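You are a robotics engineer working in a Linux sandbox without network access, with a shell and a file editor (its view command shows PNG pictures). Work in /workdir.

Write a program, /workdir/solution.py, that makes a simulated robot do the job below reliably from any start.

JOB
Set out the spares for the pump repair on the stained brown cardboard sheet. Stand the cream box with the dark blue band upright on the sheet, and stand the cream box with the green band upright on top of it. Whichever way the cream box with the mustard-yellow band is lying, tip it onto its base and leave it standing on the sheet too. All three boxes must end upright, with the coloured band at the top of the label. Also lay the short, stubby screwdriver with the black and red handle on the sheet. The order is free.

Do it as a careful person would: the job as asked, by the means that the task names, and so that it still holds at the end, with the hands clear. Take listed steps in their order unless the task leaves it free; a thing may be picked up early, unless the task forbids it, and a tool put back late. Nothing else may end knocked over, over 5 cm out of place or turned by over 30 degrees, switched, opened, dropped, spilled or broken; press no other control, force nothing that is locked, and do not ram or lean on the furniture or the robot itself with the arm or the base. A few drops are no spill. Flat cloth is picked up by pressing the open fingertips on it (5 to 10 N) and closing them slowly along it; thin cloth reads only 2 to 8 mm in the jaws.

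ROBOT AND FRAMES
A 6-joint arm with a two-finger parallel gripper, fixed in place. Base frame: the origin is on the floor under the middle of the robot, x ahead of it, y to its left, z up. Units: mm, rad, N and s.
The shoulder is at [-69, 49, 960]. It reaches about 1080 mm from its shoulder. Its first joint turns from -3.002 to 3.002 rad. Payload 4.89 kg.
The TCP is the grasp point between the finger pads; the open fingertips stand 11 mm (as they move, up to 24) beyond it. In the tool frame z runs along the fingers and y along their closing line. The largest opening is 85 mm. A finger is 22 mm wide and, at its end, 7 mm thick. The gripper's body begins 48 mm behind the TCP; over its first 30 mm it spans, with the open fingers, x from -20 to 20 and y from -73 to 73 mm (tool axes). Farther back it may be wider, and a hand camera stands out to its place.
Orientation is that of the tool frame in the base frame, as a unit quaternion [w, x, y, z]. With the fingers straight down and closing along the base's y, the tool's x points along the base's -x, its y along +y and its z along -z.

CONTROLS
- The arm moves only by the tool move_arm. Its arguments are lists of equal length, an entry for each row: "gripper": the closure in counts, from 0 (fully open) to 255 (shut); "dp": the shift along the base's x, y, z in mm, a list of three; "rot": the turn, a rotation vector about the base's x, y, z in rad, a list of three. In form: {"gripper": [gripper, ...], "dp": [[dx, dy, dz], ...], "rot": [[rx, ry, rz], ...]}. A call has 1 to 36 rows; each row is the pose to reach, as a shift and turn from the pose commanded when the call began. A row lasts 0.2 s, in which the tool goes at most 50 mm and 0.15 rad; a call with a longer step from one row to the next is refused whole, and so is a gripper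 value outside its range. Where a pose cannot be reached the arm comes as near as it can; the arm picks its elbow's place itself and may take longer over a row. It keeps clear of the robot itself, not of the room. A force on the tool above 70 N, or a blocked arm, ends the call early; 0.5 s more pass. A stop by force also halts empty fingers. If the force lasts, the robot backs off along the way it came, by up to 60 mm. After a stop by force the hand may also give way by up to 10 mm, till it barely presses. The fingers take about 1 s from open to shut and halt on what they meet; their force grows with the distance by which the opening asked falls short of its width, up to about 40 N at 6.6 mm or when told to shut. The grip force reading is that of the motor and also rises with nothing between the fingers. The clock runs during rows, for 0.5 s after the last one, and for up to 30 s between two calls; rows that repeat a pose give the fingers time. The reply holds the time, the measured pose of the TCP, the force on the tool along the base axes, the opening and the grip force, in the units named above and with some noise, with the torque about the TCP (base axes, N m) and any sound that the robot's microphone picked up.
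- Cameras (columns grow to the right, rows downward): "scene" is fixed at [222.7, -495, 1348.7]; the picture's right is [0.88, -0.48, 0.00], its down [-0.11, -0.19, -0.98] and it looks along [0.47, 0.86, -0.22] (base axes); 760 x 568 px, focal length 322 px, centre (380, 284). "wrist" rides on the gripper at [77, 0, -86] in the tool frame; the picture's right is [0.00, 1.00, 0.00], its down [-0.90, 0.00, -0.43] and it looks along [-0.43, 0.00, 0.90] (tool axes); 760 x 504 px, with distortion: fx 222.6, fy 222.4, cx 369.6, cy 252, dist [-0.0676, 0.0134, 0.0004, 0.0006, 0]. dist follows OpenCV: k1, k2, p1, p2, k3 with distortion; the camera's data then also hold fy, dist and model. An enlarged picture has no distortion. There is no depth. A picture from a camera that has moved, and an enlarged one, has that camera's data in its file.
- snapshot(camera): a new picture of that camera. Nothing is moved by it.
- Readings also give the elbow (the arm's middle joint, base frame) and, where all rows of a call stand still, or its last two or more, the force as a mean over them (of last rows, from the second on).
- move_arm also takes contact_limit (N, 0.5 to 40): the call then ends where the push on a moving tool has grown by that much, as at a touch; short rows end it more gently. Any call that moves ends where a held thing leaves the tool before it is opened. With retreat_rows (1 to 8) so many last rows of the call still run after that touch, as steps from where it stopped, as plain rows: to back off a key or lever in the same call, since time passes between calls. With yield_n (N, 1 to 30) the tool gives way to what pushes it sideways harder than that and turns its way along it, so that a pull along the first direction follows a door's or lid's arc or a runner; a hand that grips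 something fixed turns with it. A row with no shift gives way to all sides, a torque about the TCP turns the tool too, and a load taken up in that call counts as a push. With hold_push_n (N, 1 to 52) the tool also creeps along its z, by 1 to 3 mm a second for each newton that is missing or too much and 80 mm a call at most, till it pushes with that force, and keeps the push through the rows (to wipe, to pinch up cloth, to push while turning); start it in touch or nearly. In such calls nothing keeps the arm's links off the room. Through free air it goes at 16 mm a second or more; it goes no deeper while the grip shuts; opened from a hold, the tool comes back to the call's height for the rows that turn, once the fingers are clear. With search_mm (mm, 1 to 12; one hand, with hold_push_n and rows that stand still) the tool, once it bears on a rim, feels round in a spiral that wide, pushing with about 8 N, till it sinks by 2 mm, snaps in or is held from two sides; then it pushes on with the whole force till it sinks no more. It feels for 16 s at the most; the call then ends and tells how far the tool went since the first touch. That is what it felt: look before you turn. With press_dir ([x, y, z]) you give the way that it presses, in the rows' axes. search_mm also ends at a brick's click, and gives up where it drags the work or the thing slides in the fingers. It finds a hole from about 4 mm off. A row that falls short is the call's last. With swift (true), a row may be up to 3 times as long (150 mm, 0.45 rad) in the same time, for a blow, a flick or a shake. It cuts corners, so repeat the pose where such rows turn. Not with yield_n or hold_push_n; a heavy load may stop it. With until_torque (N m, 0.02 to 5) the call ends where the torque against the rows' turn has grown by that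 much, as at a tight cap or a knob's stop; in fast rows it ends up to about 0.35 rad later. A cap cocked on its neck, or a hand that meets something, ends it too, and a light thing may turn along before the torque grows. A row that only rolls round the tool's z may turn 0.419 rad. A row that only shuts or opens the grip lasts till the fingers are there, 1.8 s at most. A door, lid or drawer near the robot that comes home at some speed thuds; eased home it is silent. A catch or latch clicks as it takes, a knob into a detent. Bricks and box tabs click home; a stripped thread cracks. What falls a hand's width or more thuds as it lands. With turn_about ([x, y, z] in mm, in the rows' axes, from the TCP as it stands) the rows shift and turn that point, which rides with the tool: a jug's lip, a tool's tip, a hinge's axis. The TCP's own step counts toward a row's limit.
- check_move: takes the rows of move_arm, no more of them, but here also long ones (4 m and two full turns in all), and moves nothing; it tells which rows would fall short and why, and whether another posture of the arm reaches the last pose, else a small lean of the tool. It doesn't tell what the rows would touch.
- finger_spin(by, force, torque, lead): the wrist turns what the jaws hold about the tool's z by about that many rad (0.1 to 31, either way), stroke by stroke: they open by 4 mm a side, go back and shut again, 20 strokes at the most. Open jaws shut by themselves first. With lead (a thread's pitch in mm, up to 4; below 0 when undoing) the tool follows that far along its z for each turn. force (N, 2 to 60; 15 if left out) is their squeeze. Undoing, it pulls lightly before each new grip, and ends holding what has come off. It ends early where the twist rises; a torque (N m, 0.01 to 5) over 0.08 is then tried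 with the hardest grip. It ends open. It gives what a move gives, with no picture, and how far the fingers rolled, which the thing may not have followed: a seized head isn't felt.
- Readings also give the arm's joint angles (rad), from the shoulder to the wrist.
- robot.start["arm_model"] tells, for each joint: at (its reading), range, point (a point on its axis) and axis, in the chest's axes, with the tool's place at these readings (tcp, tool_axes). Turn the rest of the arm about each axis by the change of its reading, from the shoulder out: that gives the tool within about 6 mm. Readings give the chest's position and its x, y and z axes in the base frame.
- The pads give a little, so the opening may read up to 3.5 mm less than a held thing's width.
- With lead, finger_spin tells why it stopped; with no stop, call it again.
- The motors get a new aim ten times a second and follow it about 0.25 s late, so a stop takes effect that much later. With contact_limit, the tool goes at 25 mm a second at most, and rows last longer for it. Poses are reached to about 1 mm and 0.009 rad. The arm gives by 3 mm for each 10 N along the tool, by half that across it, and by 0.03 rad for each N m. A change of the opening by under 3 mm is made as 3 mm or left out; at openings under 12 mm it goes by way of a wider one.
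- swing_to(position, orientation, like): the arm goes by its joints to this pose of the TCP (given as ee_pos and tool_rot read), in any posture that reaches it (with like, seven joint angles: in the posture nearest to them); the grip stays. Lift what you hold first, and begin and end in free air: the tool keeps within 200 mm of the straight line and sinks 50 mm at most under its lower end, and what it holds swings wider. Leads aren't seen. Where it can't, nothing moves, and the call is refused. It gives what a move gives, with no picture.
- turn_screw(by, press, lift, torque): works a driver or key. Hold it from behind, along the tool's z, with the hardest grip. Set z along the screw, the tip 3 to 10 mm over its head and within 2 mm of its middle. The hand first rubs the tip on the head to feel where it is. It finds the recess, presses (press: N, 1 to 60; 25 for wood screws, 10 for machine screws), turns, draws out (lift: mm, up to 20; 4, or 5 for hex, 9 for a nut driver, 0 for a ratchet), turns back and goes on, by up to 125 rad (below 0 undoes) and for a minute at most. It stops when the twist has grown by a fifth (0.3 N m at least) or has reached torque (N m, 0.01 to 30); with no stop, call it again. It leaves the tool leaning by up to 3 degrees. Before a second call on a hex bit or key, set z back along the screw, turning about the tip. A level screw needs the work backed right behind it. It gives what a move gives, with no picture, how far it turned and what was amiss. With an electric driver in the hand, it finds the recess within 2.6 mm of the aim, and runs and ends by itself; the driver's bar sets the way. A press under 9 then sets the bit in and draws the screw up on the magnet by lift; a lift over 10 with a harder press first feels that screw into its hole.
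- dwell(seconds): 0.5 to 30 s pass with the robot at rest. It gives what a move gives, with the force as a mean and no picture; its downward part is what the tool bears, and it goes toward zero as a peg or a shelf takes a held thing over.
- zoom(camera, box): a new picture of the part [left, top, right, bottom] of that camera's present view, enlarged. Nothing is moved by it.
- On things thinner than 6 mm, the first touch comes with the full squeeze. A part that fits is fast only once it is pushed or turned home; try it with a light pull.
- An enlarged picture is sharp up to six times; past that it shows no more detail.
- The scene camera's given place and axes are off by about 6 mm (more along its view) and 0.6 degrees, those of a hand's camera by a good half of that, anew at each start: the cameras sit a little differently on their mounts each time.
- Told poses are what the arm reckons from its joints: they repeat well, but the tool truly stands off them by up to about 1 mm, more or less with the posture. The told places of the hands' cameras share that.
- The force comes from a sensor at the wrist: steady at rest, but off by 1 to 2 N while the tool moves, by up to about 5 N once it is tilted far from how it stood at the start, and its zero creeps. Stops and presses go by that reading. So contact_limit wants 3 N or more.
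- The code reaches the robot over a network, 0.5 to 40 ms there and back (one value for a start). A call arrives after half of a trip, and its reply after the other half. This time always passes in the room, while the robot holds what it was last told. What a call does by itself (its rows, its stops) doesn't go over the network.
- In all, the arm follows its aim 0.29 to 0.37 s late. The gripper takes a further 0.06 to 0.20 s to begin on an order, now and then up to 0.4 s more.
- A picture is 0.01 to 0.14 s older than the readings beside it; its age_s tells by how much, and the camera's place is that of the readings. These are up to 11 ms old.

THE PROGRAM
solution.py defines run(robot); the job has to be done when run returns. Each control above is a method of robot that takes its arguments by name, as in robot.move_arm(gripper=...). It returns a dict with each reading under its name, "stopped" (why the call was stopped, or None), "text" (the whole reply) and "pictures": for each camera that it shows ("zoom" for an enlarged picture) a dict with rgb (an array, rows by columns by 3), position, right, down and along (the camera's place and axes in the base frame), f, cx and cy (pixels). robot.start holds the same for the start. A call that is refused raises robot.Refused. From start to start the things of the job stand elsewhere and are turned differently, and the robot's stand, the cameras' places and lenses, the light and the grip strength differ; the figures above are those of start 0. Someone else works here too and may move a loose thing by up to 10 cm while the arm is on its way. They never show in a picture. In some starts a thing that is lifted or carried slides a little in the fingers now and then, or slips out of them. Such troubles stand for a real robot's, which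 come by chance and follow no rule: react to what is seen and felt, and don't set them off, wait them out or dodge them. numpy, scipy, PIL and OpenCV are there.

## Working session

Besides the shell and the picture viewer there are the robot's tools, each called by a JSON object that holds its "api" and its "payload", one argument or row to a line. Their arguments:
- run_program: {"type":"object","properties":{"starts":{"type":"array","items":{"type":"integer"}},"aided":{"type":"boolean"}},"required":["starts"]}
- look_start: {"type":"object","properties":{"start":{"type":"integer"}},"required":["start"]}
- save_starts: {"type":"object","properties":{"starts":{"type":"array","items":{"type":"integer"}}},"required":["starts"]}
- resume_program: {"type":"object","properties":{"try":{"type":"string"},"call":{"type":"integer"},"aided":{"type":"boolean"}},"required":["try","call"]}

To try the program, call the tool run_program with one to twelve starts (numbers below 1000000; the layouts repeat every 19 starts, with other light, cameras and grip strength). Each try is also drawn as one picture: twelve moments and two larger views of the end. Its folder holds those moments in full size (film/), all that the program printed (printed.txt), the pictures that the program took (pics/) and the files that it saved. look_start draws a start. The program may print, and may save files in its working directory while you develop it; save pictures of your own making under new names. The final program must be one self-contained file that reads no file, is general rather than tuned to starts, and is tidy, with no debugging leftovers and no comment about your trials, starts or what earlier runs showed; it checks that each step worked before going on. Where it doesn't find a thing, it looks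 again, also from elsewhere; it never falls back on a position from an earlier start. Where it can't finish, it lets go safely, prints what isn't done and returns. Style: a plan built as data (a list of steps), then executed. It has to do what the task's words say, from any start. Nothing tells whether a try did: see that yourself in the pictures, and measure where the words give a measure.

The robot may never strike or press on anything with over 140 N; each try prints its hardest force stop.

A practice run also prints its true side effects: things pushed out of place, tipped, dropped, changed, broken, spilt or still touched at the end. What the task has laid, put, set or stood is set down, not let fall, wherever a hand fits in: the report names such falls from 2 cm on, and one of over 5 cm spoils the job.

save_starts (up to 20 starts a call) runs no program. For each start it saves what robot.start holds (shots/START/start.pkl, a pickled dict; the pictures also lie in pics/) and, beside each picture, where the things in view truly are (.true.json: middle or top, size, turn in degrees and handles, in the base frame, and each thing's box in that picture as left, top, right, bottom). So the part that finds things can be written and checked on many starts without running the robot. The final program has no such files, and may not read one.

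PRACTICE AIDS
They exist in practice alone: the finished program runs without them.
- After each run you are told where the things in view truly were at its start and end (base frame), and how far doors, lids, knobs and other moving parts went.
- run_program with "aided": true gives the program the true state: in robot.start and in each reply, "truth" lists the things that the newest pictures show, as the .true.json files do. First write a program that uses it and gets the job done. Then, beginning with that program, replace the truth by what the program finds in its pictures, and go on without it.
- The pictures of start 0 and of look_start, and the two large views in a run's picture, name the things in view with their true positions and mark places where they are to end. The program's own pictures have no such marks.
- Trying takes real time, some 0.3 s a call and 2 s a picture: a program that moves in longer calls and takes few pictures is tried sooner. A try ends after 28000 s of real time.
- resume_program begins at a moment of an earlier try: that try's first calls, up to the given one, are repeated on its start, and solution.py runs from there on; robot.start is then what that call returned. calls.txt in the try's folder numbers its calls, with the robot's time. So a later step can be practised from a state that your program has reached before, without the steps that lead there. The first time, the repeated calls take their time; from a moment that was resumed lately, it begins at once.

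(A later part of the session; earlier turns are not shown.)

View /workdir/runs/020_start0/film.png

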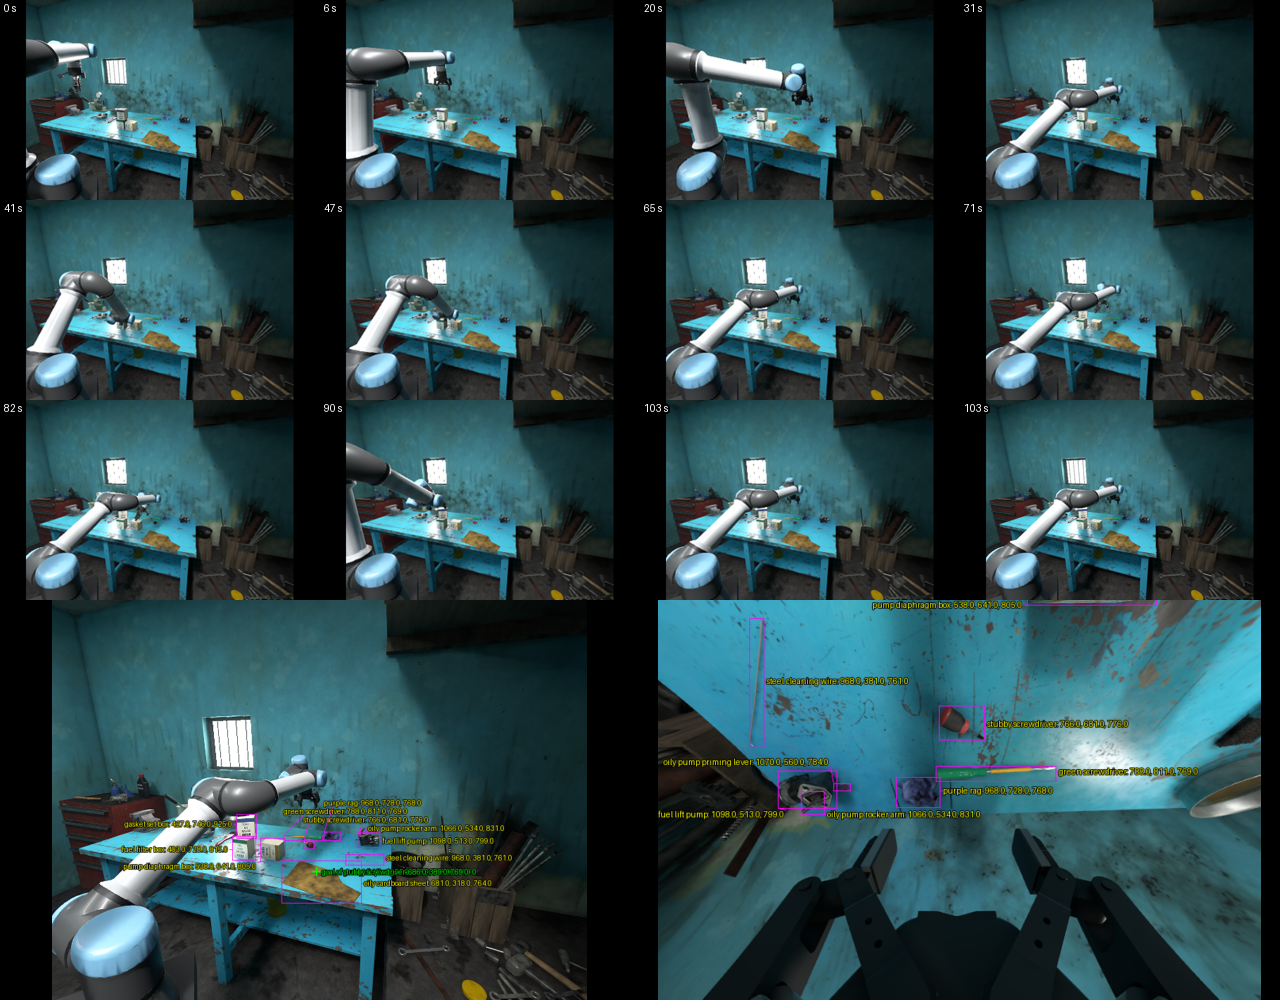

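```bash
cd /workdir; cat runs/020_start0/dev.txt | cut -c1-220
```

```text
   0.2  = route to ([241.9, 580.0, 1220.4] x[-0.3, -0.94, -0.15] z[0.04, 0.14, -0.99]) reach 14 gap 450 height 329..342 [[0, 0, 0, 0, 0], [0, 0, 0, 0, 0]]
   0.2    #1 t=3.9 rows=15 cl=None p=[241.8, 580.3, 1220.7] F=[0.3, -0.2, -0.5] w=85.3/0.1 q7=-0.232 
   0.2    #2 look V0 [('gasket', [414.0, 717.0, 925.0], -45.0, 0), ('oily c', [681.0, 318.0, 764.0], -45.0, 1), ('fuel f', [403.0, 728.0, 815.0], -45.0, 0), ('pump d', [485.0, 646.0, 805.0], -47.0, 90), ('stubby', [766.0
   0.3  = route to ([405.2, 500.3, 1220.4] x[-0.56, -0.81, -0.15] z[0.09, 0.12, -0.99]) reach 60 gap 450 height 329..329 [[0, 0, 0, 0, 0], [0, 0, 0, 0, 0]]
   0.3    #3 t=6.3 rows=8 cl=None p=[405.2, 499.9, 1220.4] F=[0.2, -0.1, 0.0] w=85.3/0.3 q7=-0.237 
   0.4    #4 look V1 [('gasket', [414.0, 717.0, 925.0], -45.0, 0), ('oily c', [681.0, 318.0, 764.0], -45.0, 1), ('fuel f', [403.0, 728.0, 815.0], -45.0, 0), ('pump d', [485.0, 646.0, 805.0], -47.0, 90), ('stubby', [766.0
   0.9  = calibrate [751.25, [-3.21, -4.335, -2.245, -0.003, -0.002, 0.002]]
   5.3  = find_boxes [V?, V0, V1] [([486.0, 646.0, 799.0], 0.97), ([415.0, 717.0, 918.0], 0.92), ([403.0, 728.0, 808.0], 0.86)]
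   5.8  = route to ([368.8, 478.4, 1059.7] x[-0.59, -0.48, -0.65] z[0.51, 0.41, -0.76]) reach 22 gap 176 height 175..337 [[0, 0, 0, 0, 0], [0, 0, 0, 0, 0]]
   5.8    #5 t=14.1 rows=9 cl=None p=[368.8, 477.8, 1059.8] F=[1.8, -0.2, -0.4] w=85.3/0.1 q7=0.08 
   5.9    #6 look V2 [('gasket', [414.0, 717.0, 925.0], -45.0, 0), ('oily c', [681.0, 318.0, 764.0], -45.0, 1), ('fuel f', [403.0, 728.0, 815.0], -45.0, 0), ('pump d', [485.0, 646.0, 805.0], -47.0, 90), ('stubby', [766.0
   6.3  = route to ([575.7, 420.1, 1153.5] x[-0.75, -0.61, -0.23] z[0.18, 0.14, -0.97]) reach 25 gap 176 height 175..265 [[0, 0, 0, 0, 0], [0, 0, 0, 0, 0]]
   6.3    #7 t=17.0 rows=9 cl=None p=[575.8, 420.5, 1153.1] F=[0.9, 0.0, -0.1] w=85.3/0.0 q7=-0.22 
   6.4    #8 look V3 [('gasket', [414.0, 717.0, 925.0], -45.0, 0), ('oily c', [681.0, 318.0, 764.0], -45.0, 1), ('fuel f', [403.0, 728.0, 815.0], -45.0, 0), ('pump d', [485.0, 646.0, 805.0], -47.0, 90), ('stubby', [766.0
   6.9  = route to ([615.6, 195.0, 1133.2] x[-0.54, -0.66, -0.52] z[0.33, 0.4, -0.85]) reach 24 gap 290 height 244..264 [[0, 0, 0, 0, 0], [0, 0, 0, 0, 0]]
   6.9    #9 t=20.0 rows=9 cl=None p=[615.5, 195.2, 1133.4] F=[1.2, 0.2, -0.4] w=85.3/0.0 q7=-0.878 
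   6.9    #10 look V4 [('gasket', [414.0, 717.0, 925.0], -45.0, 0), ('oily c', [681.0, 318.0, 764.0], -45.0, 1), ('fuel f', [403.0, 728.0, 815.0], -45.0, 0), ('pump d', [485.0, 646.0, 805.0], -47.0, 90), ('stubby', [766.
   8.0  = calibrate [758.90, [-2.414, -1.259, -5.624, -0.002, -0.002, 0.001]]
  10.0 > survey [[V0, V1, V2, V3, V4]]
  13.4  = find_boxes [V0, V1, V2, V3, V4] [([485.0, 646.0, 804.0], 0.96), ([414.0, 718.0, 923.0], 0.95), ([403.0, 729.0, 813.0], 0.85)]
  13.5  = name_boxes [{yellow-band box: ([485.4, 646.4, 804.3] x[-0.0, 0.01, -1.0] z[0.68, -0.73, -0.01]), blue-band box: ([414.1, 717.6, 923.4] x[0.71, -0.7, -0.0] z[0.0, -0.01, 1.0]), green-band box: ([403.1, 728.6, 81
  14.4  = driver_sightings [[0.54, ([766.1, 654.5, 777.9] x[-0.24, 0.97, 0.0] z[0.0, 0.0, 1.0])]]
  14.8  = route to ([752.4, 641.8, 1025.4] x[-0.68, -0.63, -0.38] z[0.28, 0.26, -0.92]) reach 21 gap 233 height 133..241 [[0, 0, 0, 0, 0], [0, 0, 0, 0, 0]]
  14.8    #11 t=31.1 rows=14 cl=None p=[752.0, 641.8, 1024.9] F=[1.3, -0.1, -0.2] w=85.3/0.1 q7=-0.148 
  14.8    #12 look V5 [('gasket', [414.0, 717.0, 925.0], -45.0, 0), ('oily c', [681.0, 318.0, 764.0], -45.0, 1), ('fuel f', [403.0, 728.0, 815.0], -45.0, 0), ('pump d', [485.0, 646.0, 805.0], -47.0, 90), ('stubby', [766.
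  14.9  = driver_sightings [[0.82, ([768.8, 654.8, 777.9] x[-0.2, 0.98, 0.0] z[0.0, 0.0, 1.0])]]
  15.0  = track_sheet ([0.0, 0.0, 0.0] x[1.0, 0.0, 0.0] z[0.0, 0.0, 1.0])
  16.0 PUSH (1, 0, 0.6, np.float64(150.44642239957034), np.float64(-5.868866579324159))
  16.5  = route to ([427.1, 592.5, 905.7] x[-0.61, -0.56, -0.56] z[0.41, 0.38, -0.83]) reach 22 gap 30 height 133..253 [[-87, -68, -28, 176, -1], [-114, -62, -37, 90, 148]]
  16.5    #13 t=36.1 rows=13 cl=None p=[427.2, 592.6, 906.4] F=[1.4, -0.5, -1.2] w=60.5/0.0 q7=0.077 
  16.6    #14 look V6 [('gasket', [414.0, 717.0, 925.0], -45.0, 0), ('oily c', [681.0, 318.0, 764.0], -45.0, 1), ('fuel f', [403.0, 728.0, 815.0], -45.0, 0), ('pump d', [485.0, 646.0, 805.0], -47.0, 90), ('stubby', [766.
  16.6    #15 t=37.8 rows=5 cl=None p=[437.1, 600.9, 844.6] F=[1.8, -0.2, -0.2] w=60.5/0.1 q7=0.075 
  16.6    #16 t=39.5 rows=5 cl=5 p=[445.6, 610.1, 845.9] F=[1.2, -0.3, -0.7] w=60.5/0.0 q7=0.082 
  16.6    #17 t=41.4 rows=6 cl=None p=[455.8, 619.1, 857.6] F=[1.2, -0.2, -0.9] w=60.5/0.0 q7=0.07 
  16.6    #18 look V7 [('gasket', [414.0, 717.0, 925.0], -45.0, 0), ('oily c', [681.0, 318.0, 764.0], -45.0, 1), ('fuel f', [403.0, 728.0, 815.0], -45.0, 0), ('pump d', [538.0, 641.0, 805.0], 18.0, 90), ('stubby', [766.0
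  16.6    #19 t=43.3 rows=6 cl=None p=[471.1, 632.7, 865.6] F=[1.1, -0.2, -0.5] w=60.5/0.1 q7=0.079 
  16.7    #20 look V8 [('gasket', [418.0, 724.0, 925.0], -38.0, 0), ('oily c', [681.0, 318.0, 764.0], -45.0, 1), ('fuel f', [403.0, 728.0, 815.0], -45.0, 0), ('pump d', [538.0, 641.0, 805.0], 18.0, 90), ('stubby', [766.0
  16.7    #21 t=45.3 rows=6 cl=None p=[485.9, 647.2, 871.8] F=[1.6, -0.6, -0.7] w=60.5/0.0 q7=0.068 
  16.8    #22 look V9 [('gasket', [423.0, 735.0, 925.0], -27.0, 0), ('oily c', [681.0, 318.0, 764.0], -45.0, 1), ('fuel f', [403.0, 728.0, 815.0], -45.0, 0), ('pump d', [538.0, 641.0, 805.0], -49.0, 90), ('stubby', [766.
  16.8    #23 t=47.2 rows=6 cl=None p=[502.2, 661.7, 871.8] F=[1.0, -0.5, -0.5] w=60.5/0.0 q7=0.065 
  16.8    #24 look V10 [('gasket', [427.0, 747.0, 925.0], -16.0, 0), ('oily c', [681.0, 318.0, 764.0], -45.0, 1), ('fuel f', [403.0, 728.0, 815.0], -45.0, 0), ('pump d', [538.0, 641.0, 805.0], -49.0, 90), ('stubby', [766
  16.8    #25 t=49.0 rows=5 cl=None p=[486.9, 647.8, 942.0] F=[1.3, -0.1, -1.0] w=60.5/0.1 q7=0.068 
  16.8 > survey []
  17.4  = route to ([373.9, 481.6, 1067.4] x[-0.59, -0.48, -0.65] z[0.51, 0.41, -0.76]) reach 26 gap 1 height 163..289 [[72, 18, -28, -122, -199], [94, 18, -37, -220, 69]]
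  17.4    #26 t=52.2 rows=10 cl=None p=[374.1, 481.9, 1067.2] F=[2.3, 0.0, -1.1] w=85.3/0.0 q7=0.084 
  17.4    #27 look V11 [('gasket', [427.0, 746.0, 925.0], -16.0, 0), ('oily c', [681.0, 318.0, 764.0], -45.0, 1), ('fuel f', [403.0, 728.0, 815.0], -45.0, 0), ('pump d', [538.0, 641.0, 805.0], -49.0, 90), ('stubby', [766
  17.9  = route to ([581.3, 421.7, 1161.1] x[-0.76, -0.61, -0.23] z[0.18, 0.14, -0.97]) reach 26 gap 172 height 294..385 [[0, 0, 0, 0, 0], [0, 0, 0, 0, 0]]
  17.9    #28 t=55.2 rows=9 cl=None p=[582.0, 421.7, 1161.6] F=[0.5, 0.2, -0.4] w=85.3/0.1 q7=-0.209 
  18.0    #29 look V12 [('gasket', [427.0, 746.0, 925.0], -16.0, 0), ('oily c', [681.0, 318.0, 764.0], -45.0, 1), ('fuel f', [403.0, 728.0, 815.0], -45.0, 0), ('pump d', [538.0, 641.0, 805.0], -49.0, 90), ('stubby', [766
  18.5  = route to ([621.1, 195.7, 1140.8] x[-0.54, -0.66, -0.52] z[0.33, 0.4, -0.85]) reach 26 gap 294 height 354..386 [[0, 0, 0, 0, 0], [0, 0, 0, 0, 0]]
  18.5    #30 t=58.3 rows=9 cl=None p=[621.0, 196.0, 1141.3] F=[1.2, 0.3, -1.3] w=85.3/0.0 q7=-0.878 
  18.6    #31 look V13 [('gasket', [427.0, 746.0, 925.0], -16.0, 0), ('oily c', [681.0, 318.0, 764.0], -45.0, 1), ('fuel f', [403.0, 728.0, 815.0], -45.0, 0), ('pump d', [538.0, 641.0, 805.0], -49.0, 90), ('stubby', [766
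  20.3  = find_boxes [V11, V12, V13] [([539.0, 641.0, 805.0], 0.98), ([427.0, 746.0, 924.0], 0.95), ([403.0, 728.0, 814.0], 0.94)]
  20.3  = name_boxes [{yellow-band box: ([538.6, 641.4, 804.7] x[-0.01, 0.0, -1.0] z[0.7, -0.71, -0.01]), blue-band box: ([427.1, 746.4, 924.1] x[0.97, -0.26, -0.01] z[0.0, -0.01, 1.0]), green-band box: ([402.9, 728.3, 8
  20.9  = driver_sightings [[0.62, ([766.5, 654.4, 777.9] x[-0.22, 0.98, 0.0] z[0.0, 0.0, 1.0])]]
  21.3  = route to ([752.8, 641.7, 1025.4] x[-0.68, -0.63, -0.38] z[0.28, 0.26, -0.92]) reach 21 gap 202 height 253..360 [[0, 0, 0, 0, 0], [0, 0, 0, 0, 0]]
  21.3    #32 t=64.5 rows=14 cl=None p=[752.6, 641.1, 1024.0] F=[0.9, -0.2, -0.5] w=85.3/0.0 q7=-0.148 
  21.4    #33 look V14 [('gasket', [427.0, 746.0, 925.0], -16.0, 0), ('oily c', [681.0, 318.0, 764.0], -45.0, 1), ('fuel f', [403.0, 728.0, 815.0], -45.0, 0), ('pump d', [538.0, 641.0, 805.0], -49.0, 90), ('stubby', [766
  21.5  = driver_sightings [[0.82, ([769.3, 654.7, 777.9] x[-0.2, 0.98, 0.0] z[0.0, 0.0, 1.0])]]
  21.6  = track_sheet ([0.0, 0.0, 0.0] x[1.0, 0.0, 0.0] z[0.0, 0.0, 1.0])
  21.8 PUSH (1, 0, 0.6, np.float64(33.60055502282512), np.float64(72.86421119160259))
  22.4  = route to ([539.8, 641.2, 965.1] x[0.8, -0.2, -0.56] z[-0.55, 0.14, -0.83]) reach 12 gap 77 height 186..252 [[0, 0, 0, 0, 0], [0, 0, 0, 0, 0]]
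  22.4    #34 t=71.1 rows=24 cl=None p=[539.7, 641.5, 965.9] F=[-0.9, 0.7, -0.3] w=60.5/0.2 q7=-2.361 
  22.4    #35 look V15 [('gasket', [427.0, 746.0, 925.0], -16.0, 0), ('oily c', [681.0, 318.0, 764.0], -45.0, 1), ('fuel f', [403.0, 728.0, 815.0], -45.0, 0), ('pump d', [538.0, 641.0, 805.0], -49.0, 90), ('stubby', [766
  22.4    #36 t=72.8 rows=5 cl=None p=[539.9, 641.6, 892.6] F=[-1.5, 1.1, -0.4] w=60.5/0.2 q7=-2.36 
  22.4    #37 t=74.5 rows=5 cl=5 p=[539.7, 641.2, 879.5] F=[-1.3, 0.9, -0.4] w=60.5/0.1 q7=-2.36 
  22.4    #38 t=76.4 rows=6 cl=None p=[539.8, 641.3, 880.4] F=[-1.2, 1.2, -1.0] w=60.5/0.0 q7=-2.372 
  22.5    #39 look V16 [('gasket', [427.0, 746.0, 925.0], -16.0, 0), ('oily c', [681.0, 318.0, 764.0], -45.0, 1), ('fuel f', [403.0, 728.0, 815.0], -45.0, 0), ('pump d', [538.0, 641.0, 805.0], -49.0, 90), ('stubby', [766
  22.5    #40 t=78.3 rows=6 cl=None p=[540.5, 641.0, 879.8] F=[-1.4, 0.8, -0.5] w=60.5/0.0 q7=-2.37 
  22.5    #41 look V17 [('gasket', [427.0, 746.0, 925.0], -16.0, 0), ('oily c', [681.0, 318.0, 764.0], -45.0, 1), ('fuel f', [403.0, 728.0, 815.0], -45.0, 0), ('pump d', [538.0, 641.0, 805.0], -49.0, 90), ('stubby', [766
  22.5    #42 t=80.3 rows=6 cl=None p=[539.5, 641.3, 879.7] F=[-1.2, 1.3, -0.7] w=60.5/0.2 q7=-2.356 
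  22.6    #43 look V18 [('gasket', [427.0, 746.0, 925.0], -16.0, 0), ('oily c', [681.0, 318.0, 764.0], -45.0, 1), ('fuel f', [403.0, 728.0, 815.0], -45.0, 0), ('pump d', [538.0, 641.0, 805.0], -49.0, 90), ('stubby', [766
  22.6    #44 t=82.2 rows=6 cl=None p=[539.6, 641.4, 880.2] F=[-1.3, 1.1, -0.4] w=60.5/0.0 q7=-2.365 
  22.7    #45 look V19 [('gasket', [427.0, 746.0, 925.0], -16.0, 0), ('oily c', [681.0, 318.0, 764.0], -45.0, 1), ('fuel f', [403.0, 728.0, 815.0], -45.0, 0), ('pump d', [538.0, 641.0, 805.0], -49.0, 90), ('stubby', [766
  22.7    #46 t=84.2 rows=6 cl=None p=[539.6, 641.2, 970.1] F=[-1.1, 1.2, -0.6] w=60.5/0.0 q7=-2.365 
  22.7 > survey []
  23.3  = route to ([371.0, 491.4, 1067.4] x[-0.58, -0.48, -0.65] z[0.5, 0.42, -0.76]) reach 10 gap 71 height 192..289 [[0, 0, 0, 0, 0], [0, 0, 0, 0, 0]]
  23.3    #47 t=90.5 rows=25 cl=None p=[371.4, 491.4, 1067.7] F=[2.1, -0.2, -1.2] w=85.3/0.0 q7=0.091 
  23.4    #48 look V20 [('gasket', [427.0, 746.0, 925.0], -16.0, 0), ('oily c', [681.0, 318.0, 764.0], -45.0, 1), ('fuel f', [403.0, 728.0, 815.0], -45.0, 0), ('pump d', [538.0, 641.0, 805.0], -49.0, 90), ('stubby', [766
  23.9  = route to ([581.4, 430.5, 1161.1] x[-0.75, -0.62, -0.23] z[0.18, 0.15, -0.97]) reach 29 gap 206 height 295..385 [[0, 0, 0, 0, 0], [0, 0, 0, 0, 0]]
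  23.9    #49 t=93.6 rows=9 cl=None p=[581.0, 430.0, 1161.0] F=[0.5, 0.2, -0.7] w=85.3/0.1 q7=-0.211 
  24.0    #50 look V21 [('gasket', [427.0, 746.0, 925.0], -16.0, 0), ('oily c', [681.0, 318.0, 764.0], -45.0, 1), ('fuel f', [403.0, 728.0, 815.0], -45.0, 0), ('pump d', [538.0, 641.0, 805.0], -49.0, 90), ('stubby', [766
  24.5  = route to ([609.0, 218.7, 1140.8] x[-0.66, -0.54, -0.52] z[0.4, 0.33, -0.85]) reach 20 gap 301 height 364..385 [[0, 0, 0, 0, 0], [0, 0, 0, 0, 0]]
  24.5    #51 t=96.4 rows=8 cl=None p=[608.7, 219.1, 1141.1] F=[1.2, -0.1, -0.7] w=85.3/0.1 q7=-0.602 
  24.6    #52 look V22 [('gasket', [427.0, 746.0, 925.0], -16.0, 0), ('oily c', [681.0, 318.0, 764.0], -45.0, 1), ('fuel f', [403.0, 728.0, 815.0], -45.0, 0), ('pump d', [538.0, 641.0, 805.0], -49.0, 90), ('stubby', [766
  26.5  = find_boxes [V20, V21, V22] [([539.0, 642.0, 804.0], 0.98), ([427.0, 747.0, 924.0], 0.96), ([403.0, 728.0, 814.0], 0.93)]
  26.5  = name_boxes [{yellow-band box: ([538.8, 641.7, 803.9] x[-0.01, 0.0, -1.0] z[0.7, -0.71, -0.01]), blue-band box: ([427.0, 746.7, 923.7] x[0.96, -0.26, -0.0] z[0.0, -0.01, 1.0]), green-band box: ([402.9, 728.5, 81
  27.1  = driver_sightings [[0.62, ([766.4, 654.5, 777.9] x[-0.22, 0.98, 0.0] z[0.0, 0.0, 1.0])]]
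  27.5  = route to ([752.7, 641.8, 1025.4] x[-0.68, -0.63, -0.38] z[0.28, 0.26, -0.92]) reach 20 gap 202 height 253..369 [[0, 0, 0, 0, 0], [0, 0, 0, 0, 0]]
  27.5    #53 t=102.9 rows=14 cl=None p=[752.8, 641.1, 1025.4] F=[0.8, -0.5, -0.5] w=85.3/0.0 q7=-0.148 
  27.6    #54 look V23 [('gasket', [427.0, 746.0, 925.0], -16.0, 0), ('oily c', [681.0, 318.0, 764.0], -45.0, 1), ('fuel f', [403.0, 728.0, 815.0], -45.0, 0), ('pump d', [538.0, 641.0, 805.0], -49.0, 90), ('stubby', [766
  27.7  = driver_sightings [[0.83, ([769.8, 654.8, 777.9] x[-0.2, 0.98, 0.0] z[0.0, 0.0, 1.0])]]
  27.8  = track_sheet ([0.0, 0.0, 0.0] x[1.0, 0.0, 0.0] z[0.0, 0.0, 1.0])
```

```bash
cd /workdir; cat dev/parts/a_geom.py dev/parts/b_view.py
```

```text
"""Set out the pump spares on the cardboard sheet.

The wrist camera is calibrated on the bench's paint marks, and models of the boxes, the
screwdriver and the sheet are fitted to its pictures. Each step of PLAN moves one thing along a
path that is checked for reach and clearance, and is repeated until a fresh look shows it done.
Lengths are in mm and angles in rad, in the base frame unless said otherwise.
"""
import itertools
from dataclasses import dataclass

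import cv2
import numpy as np
from scipy import ndimage
from scipy.optimize import least_squares, minimize
from scipy.spatial.transform import Rotation

BLUE, GREEN, YELLOW = "blue-band box", "green-band box", "yellow-band box"
DRIVER, SHEET = "stubby screwdriver", "cardboard sheet"
BOXES = (BLUE, GREEN, YELLOW)

# Each step: the thing, and what it is to end on. The stack is finished last, so that the arm
# never has to reach over it.
PLAN = [
    (DRIVER, SHEET),
    (BLUE, SHEET),
    (YELLOW, SHEET),
    (GREEN, BLUE),
]

# A box's axes: x along the label, y from the label to the back, z from the base to the band.
BOX_HALF = np.array([45.0, 35.0, 55.0])
# The screwdriver's x runs from the middle of its handle towards its tip.
DRIVER_RADIUS = 16.5
DRIVER_HALF = np.array([48.0, 18.0, DRIVER_RADIUS])
DRIVER_MIDDLE = np.array([26.0, 0.0, 0.0])
SHEET_THICKNESS = 5.0

X, Y, UP = np.eye(3)


class Trouble(Exception):
    """A step did not go as expected; the scene has to be looked at again."""


# ---------------------------------------------------------------------------------- geometry

def unit(v):
    return v / np.linalg.norm(v, axis=-1, keepdims=True)


def turn(rotvec):
    return Rotation.from_rotvec(rotvec.reshape(-1, 3)).as_matrix().reshape(*rotvec.shape, 3)


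def turn_between(a, b):
    """The rotation vector that takes orientation a to b."""
    change = b @ np.swapaxes(a, -1, -2)
    return Rotation.from_matrix(change.reshape(-1, 3, 3)).as_rotvec().reshape(change.shape[:-1])


def yawed(angle):
    return turn(np.multiply.outer(angle, UP))


def heading(angle):
    return np.stack([np.cos(angle), np.sin(angle), np.zeros_like(angle)], -1)


def bearing(v):
    return np.arctan2(v[..., 1], v[..., 0])


def shortfall(value, wanted):
    return np.maximum(wanted - value, 0)


def wrap(angle):
    return (angle + np.pi) % (2 * np.pi) - np.pi


def grid(*axes):
    """All combinations of the given coordinates, one point to a row."""
    return np.stack(np.meshgrid(*axes, indexing="ij"), -1).reshape(-1, len(axes)).astype(float)


@dataclass
class Pose:
    """A place and an orientation, or an array of them."""
    p: np.ndarray
    R: np.ndarray

    def __matmul__(self, other):
        return Pose(self.p + (self.R @ other.p[..., None])[..., 0], self.R @ other.R)

    def __getitem__(self, index):
        return Pose(self.p[index], self.R[index])

    def inverse(self):
        return Pose(-(self.p[..., None, :] @ self.R)[..., 0, :], np.swapaxes(self.R, -1, -2))

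    def out(self, points):
        return points @ np.swapaxes(self.R, -1, -2) + (self.p if self.p.ndim == 1 else self.p[..., None, :])

    def into(self, points):
        return (points - self.p) @ self.R

    def shifted(self, shift):
        return Pose(self.p + shift, self.R)

    def backed(self, distance):
        """Drawn back along its own z."""
        return self.shifted(-distance * self.R[..., 2])

    def near(self, other, distance, angle):
        return np.linalg.norm(self.p - other.p) < distance and np.linalg.norm(turn_between(self.R, other.R)) < angle


def block_distance(local, half):
    """Signed distance of points, given in a block's own axes, from that block."""
    d = np.abs(local) - half
    return np.linalg.norm(np.maximum(d, 0), axis=-1) + np.minimum(d.max(-1), 0)


def block_points(half, n):
    """Points spread over the faces of a block."""
    points = grid(*[np.linspace(-1, 1, n)] * 3)
    return points[np.abs(points).max(1) == 1] * half


def outside_of(name):
    """Points over the block that encloses a thing, in the thing's own axes."""
    return block_points(DRIVER_HALF, 3) + DRIVER_MIDDLE if name == DRIVER else block_points(BOX_HALF, 4)


def distance_from(name, pose, points):
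    local = pose.into(points)
    return block_distance(local - DRIVER_MIDDLE, DRIVER_HALF) if name == DRIVER else block_distance(local, BOX_HALF)


def half_height(box):
    return np.abs(box.R[..., 2, :]) @ BOX_HALF


def hidden_by(boxes, eye, points):
    """Which points lie behind one of the boxes, as seen from the eye."""
    hidden = np.zeros(len(points), bool)
    for box in boxes:
        start = box.into(eye)
        ray = box.into(points) - start + 1e-9
        near, far = (-BOX_HALF - start) / ray, (BOX_HALF - start) / ray
        enter, leave = np.minimum(near, far).max(1), np.maximum(near, far).min(1)
        hidden |= (enter < leave) & (enter < 0.995) & (leave > 0)
    return hidden


def finger_reach(opening):
    """How far the fingertips stand beyond the TCP."""
    return 24.0 - 13.0 * (opening / 85.0) ** 2.3


# ---------------------------------------------------------------------------------- pictures

MOUNT_SPREAD = np.array([3, 3, 3, 0.006, 0.006, 0.006])     # how far the camera may sit off its place


def ramp(value, zero, one):
    return np.clip((value - zero) / (one - zero), 0, 1)


def sample(image, uv):
    """The image's values at the given pixel positions."""
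    flat = np.nan_to_num(uv).reshape(-1, 2).astype(np.float32)
    rows = np.resize(flat, (len(flat) // 1024 + 1, 1024, 2))
    values = cv2.remap(image, rows, None, cv2.INTER_LINEAR, borderMode=cv2.BORDER_REPLICATE)
    return values.reshape(-1, *image.shape[2:])[:len(flat)].reshape(uv.shape[:-1] + image.shape[2:])


class View:
    """A wrist picture with its camera, and maps of the colours that matter."""

    def __init__(self, picture, hand, opening, mount=np.zeros(6), cast=np.zeros(3)):
        self.rgb = np.asarray(picture["rgb"])
        axes = np.column_stack([picture[k] for k in ("right", "down", "along")])
        self.told = Pose(np.array(picture["position"], float), Rotation.from_matrix(axes).as_matrix())
        self.hand = hand
        self.focal = np.array([picture["f"], picture.get("fy", picture["f"])], float)
        self.centre = np.array([picture["cx"], picture["cy"]], float) - 0.5
        self.dist = np.array(picture.get("dist", np.zeros(5)), float)
        self.opening = opening
        self.correct(mount, cast)

    def mounted(self, mount):
        return self.told @ Pose(mount[:3], turn(mount[3:]))

    def correct(self, mount, cast):
        """Apply the camera's mounting error and take out its colour cast."""
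        self.camera = self.mounted(mount)
        self.free = self._free_of_hand()
        smooth = cv2.GaussianBlur(self.rgb.astype(np.float32), (0, 0), 0.7)
        self.tone = (np.log(smooth + 6) - cast).astype(np.float32)
        rg, gb = self.tone[..., 0] - self.tone[..., 1], self.tone[..., 1] - self.tone[..., 2]
        white = np.percentile(self.tone[..., 1][self.free > 0], 90)
        light = self.tone.max(2) - float(white)
        self.chroma = np.dstack([rg, gb])
        self.teal = ramp(rg, -0.25, -0.45) * ramp(gb, 0.2, 0.1) * ramp(gb, -0.55, -0.45)
        self.paint = (self.teal > 0.9) & (rg < -0.6) & (light > -0.6) & (self.free > 0)
        cream = ramp(rg, -0.45, -0.25) * ramp(rg, 0.24, 0.14) * ramp(gb, -0.04, 0.02) * ramp(gb, 0.42, 0.3)
        self.cream = np.maximum(cream * ramp(light, -1.5, -1.1), ramp(smooth.min(2), 230, 245))     # or burnt out
        self.brown = ramp(rg, -0.15, -0.05) * ramp(rg, 0.5, 0.4) * ramp(gb, 0.25, 0.35)
        self.backdrop = np.max([self.teal, self.brown * ramp(light, -1.6, -1.2), ramp(light, -0.4, -0.2)], 0)
        self.red = ramp(rg, 0.15, 0.5) * ramp(gb, 0.4, 0.25) * self.free
        self.black = (ramp(light, -0.25, -0.55) * ramp(rg, -0.7, -0.35) * ramp(rg, 0.35, 0.1)
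                      * ramp(gb, 0.35, 0.2) * self.free)

    def pixels(self, points):
        local = self.camera.into(points)
        x, y = np.moveaxis(local[..., :2] / np.maximum(local[..., 2:], 1e-3), -1, 0)
        k1, k2, p1, p2, k3 = self.dist
        r = np.minimum(x * x + y * y, 25)
        radial = 1 + r * (k1 + r * (k2 + r * k3))
        bent = np.stack([x * radial + 2 * p1 * x * y + p2 * (r + 2 * x * x),
                         y * radial + 2 * p2 * x * y + p1 * (r + 2 * y * y)], -1)
        return np.clip(bent * self.focal + self.centre, -5000, 5000)

    def local_rays(self, uv):
        ideal = cv2.undistortPointsIter(((uv - self.centre) / self.focal).reshape(-1, 1, 2), np.eye(3),
                                        self.dist, None, None, (cv2.TERM_CRITERIA_COUNT, 30, 0))
        return unit(np.c_[ideal.reshape(-1, 2), np.ones(len(uv))])

    def shows(self, points, boxes=()):
        """Which points are in the picture, and neither behind the hand nor behind a box."""
        flat = points.reshape(-1, 3)
        seen = sample(self.free, self.pixels(flat)) > 0.99
        return (seen & ~hidden_by(boxes, self.camera.p, flat)).reshape(points.shape[:-1])

    def _free_of_hand(self):
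        free = np.zeros(self.rgb.shape[:2], np.float32)
        free[3:-3, 3:-3] = 1
        w, tip = self.opening / 2, finger_reach(self.opening)
        parts = [grid([-24, 24], [-34, 34], [-47, -80])]
        for side in (-1, 1):
            pad = grid([-12, 12], [w - 1.5, w + 10], [tip, tip - 40])
            link = np.vstack([grid([-20, 20], [w - 2, w + 22], [tip - 39]), grid([-20, 20], [4, 68], [-76])])
            parts += [pad * [1, side, 1], link * [1, side, 1]]
        for part in parts:
            outline = cv2.convexHull(self.pixels(self.hand.out(part)).round().astype(np.int32))
            cv2.fillConvexPoly(free, outline, 0)
        return cv2.erode(free, np.ones((5, 5), np.uint8))


def onto_plane(camera, local_rays, z):
    rays = local_rays @ camera.R.T
    return camera.p + rays * ((z - camera.p[2]) / rays[:, 2:])


def shared_marks(views):
    """Marks on the bench's paint that two views share: (view, rays, view, rays) for each pair."""
    sift, found = cv2.SIFT_create(contrastThreshold=0.015), []
    for view in views:
        on_paint = (cv2.blur(view.paint.astype(np.float32), (21, 21)) > 0.4) & (view.free > 0)
        marks, codes = sift.detectAndCompute(view.rgb[..., 1:].mean(2).astype(np.uint8), on_paint.astype(np.uint8))
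        if len(marks) > 10:
            found.append((view, view.local_rays(np.array([m.pt for m in marks]) - 0.25), codes))
    pairs = []
    for (a, rays_a, codes_a), (b, rays_b, codes_b) in itertools.combinations(found, 2):
        good = [m for m, n in cv2.BFMatcher().knnMatch(codes_a, codes_b, k=2) if m.distance < 0.8 * n.distance]
        if good and np.linalg.norm(a.told.p - b.told.p) > 60:
            pairs.append((a, rays_a[[m.queryIdx for m in good]], b, rays_b[[m.trainIdx for m in good]]))
    return pairs


def calibrate(views):
    """The bench's height and the camera's mounting error, or None if too few marks are seen."""
    pairs = shared_marks(views)
    if not pairs:
        return None

    def misses(z, mount):
        return np.vstack([onto_plane(a.mounted(mount), ra, z) - onto_plane(b.mounted(mount), rb, z)
                          for a, ra, b, rb in pairs])[:, :2]

    def agreeing(z, mount, within):
        return np.linalg.norm(misses(z, mount), axis=1) < within

    def residuals(fit, keep):
        miss = misses(fit[0], fit[1:])[keep].ravel()
        return np.r_[miss / (1 + miss ** 2) ** 0.25 * np.sqrt(50 / keep.sum()), fit[1:] / MOUNT_SPREAD]

    heights = np.arange(300.0, min(v.told.p[2] for v in views) - 100, 4)
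    fit = np.r_[max(heights, key=lambda z: agreeing(z, np.zeros(6), 12).sum()), np.zeros(6)]
    for within in (20, 6, 3):
        keep = agreeing(fit[0], fit[1:], within)
        if keep.sum() < 30:
            return None
        fit = least_squares(residuals, fit, x_scale=np.r_[3, MOUNT_SPREAD], args=(keep,)).x
    return fit[0], fit[1:]


def colour_cast(views):
    """The camera's tint in log RGB, judged by the bench's blue paint."""
    rg, gb = np.median(np.vstack([v.chroma[v.paint] for v in views]), axis=0) - (-0.86, -0.115)
    return np.array([rg, 0.0, -gb])
```

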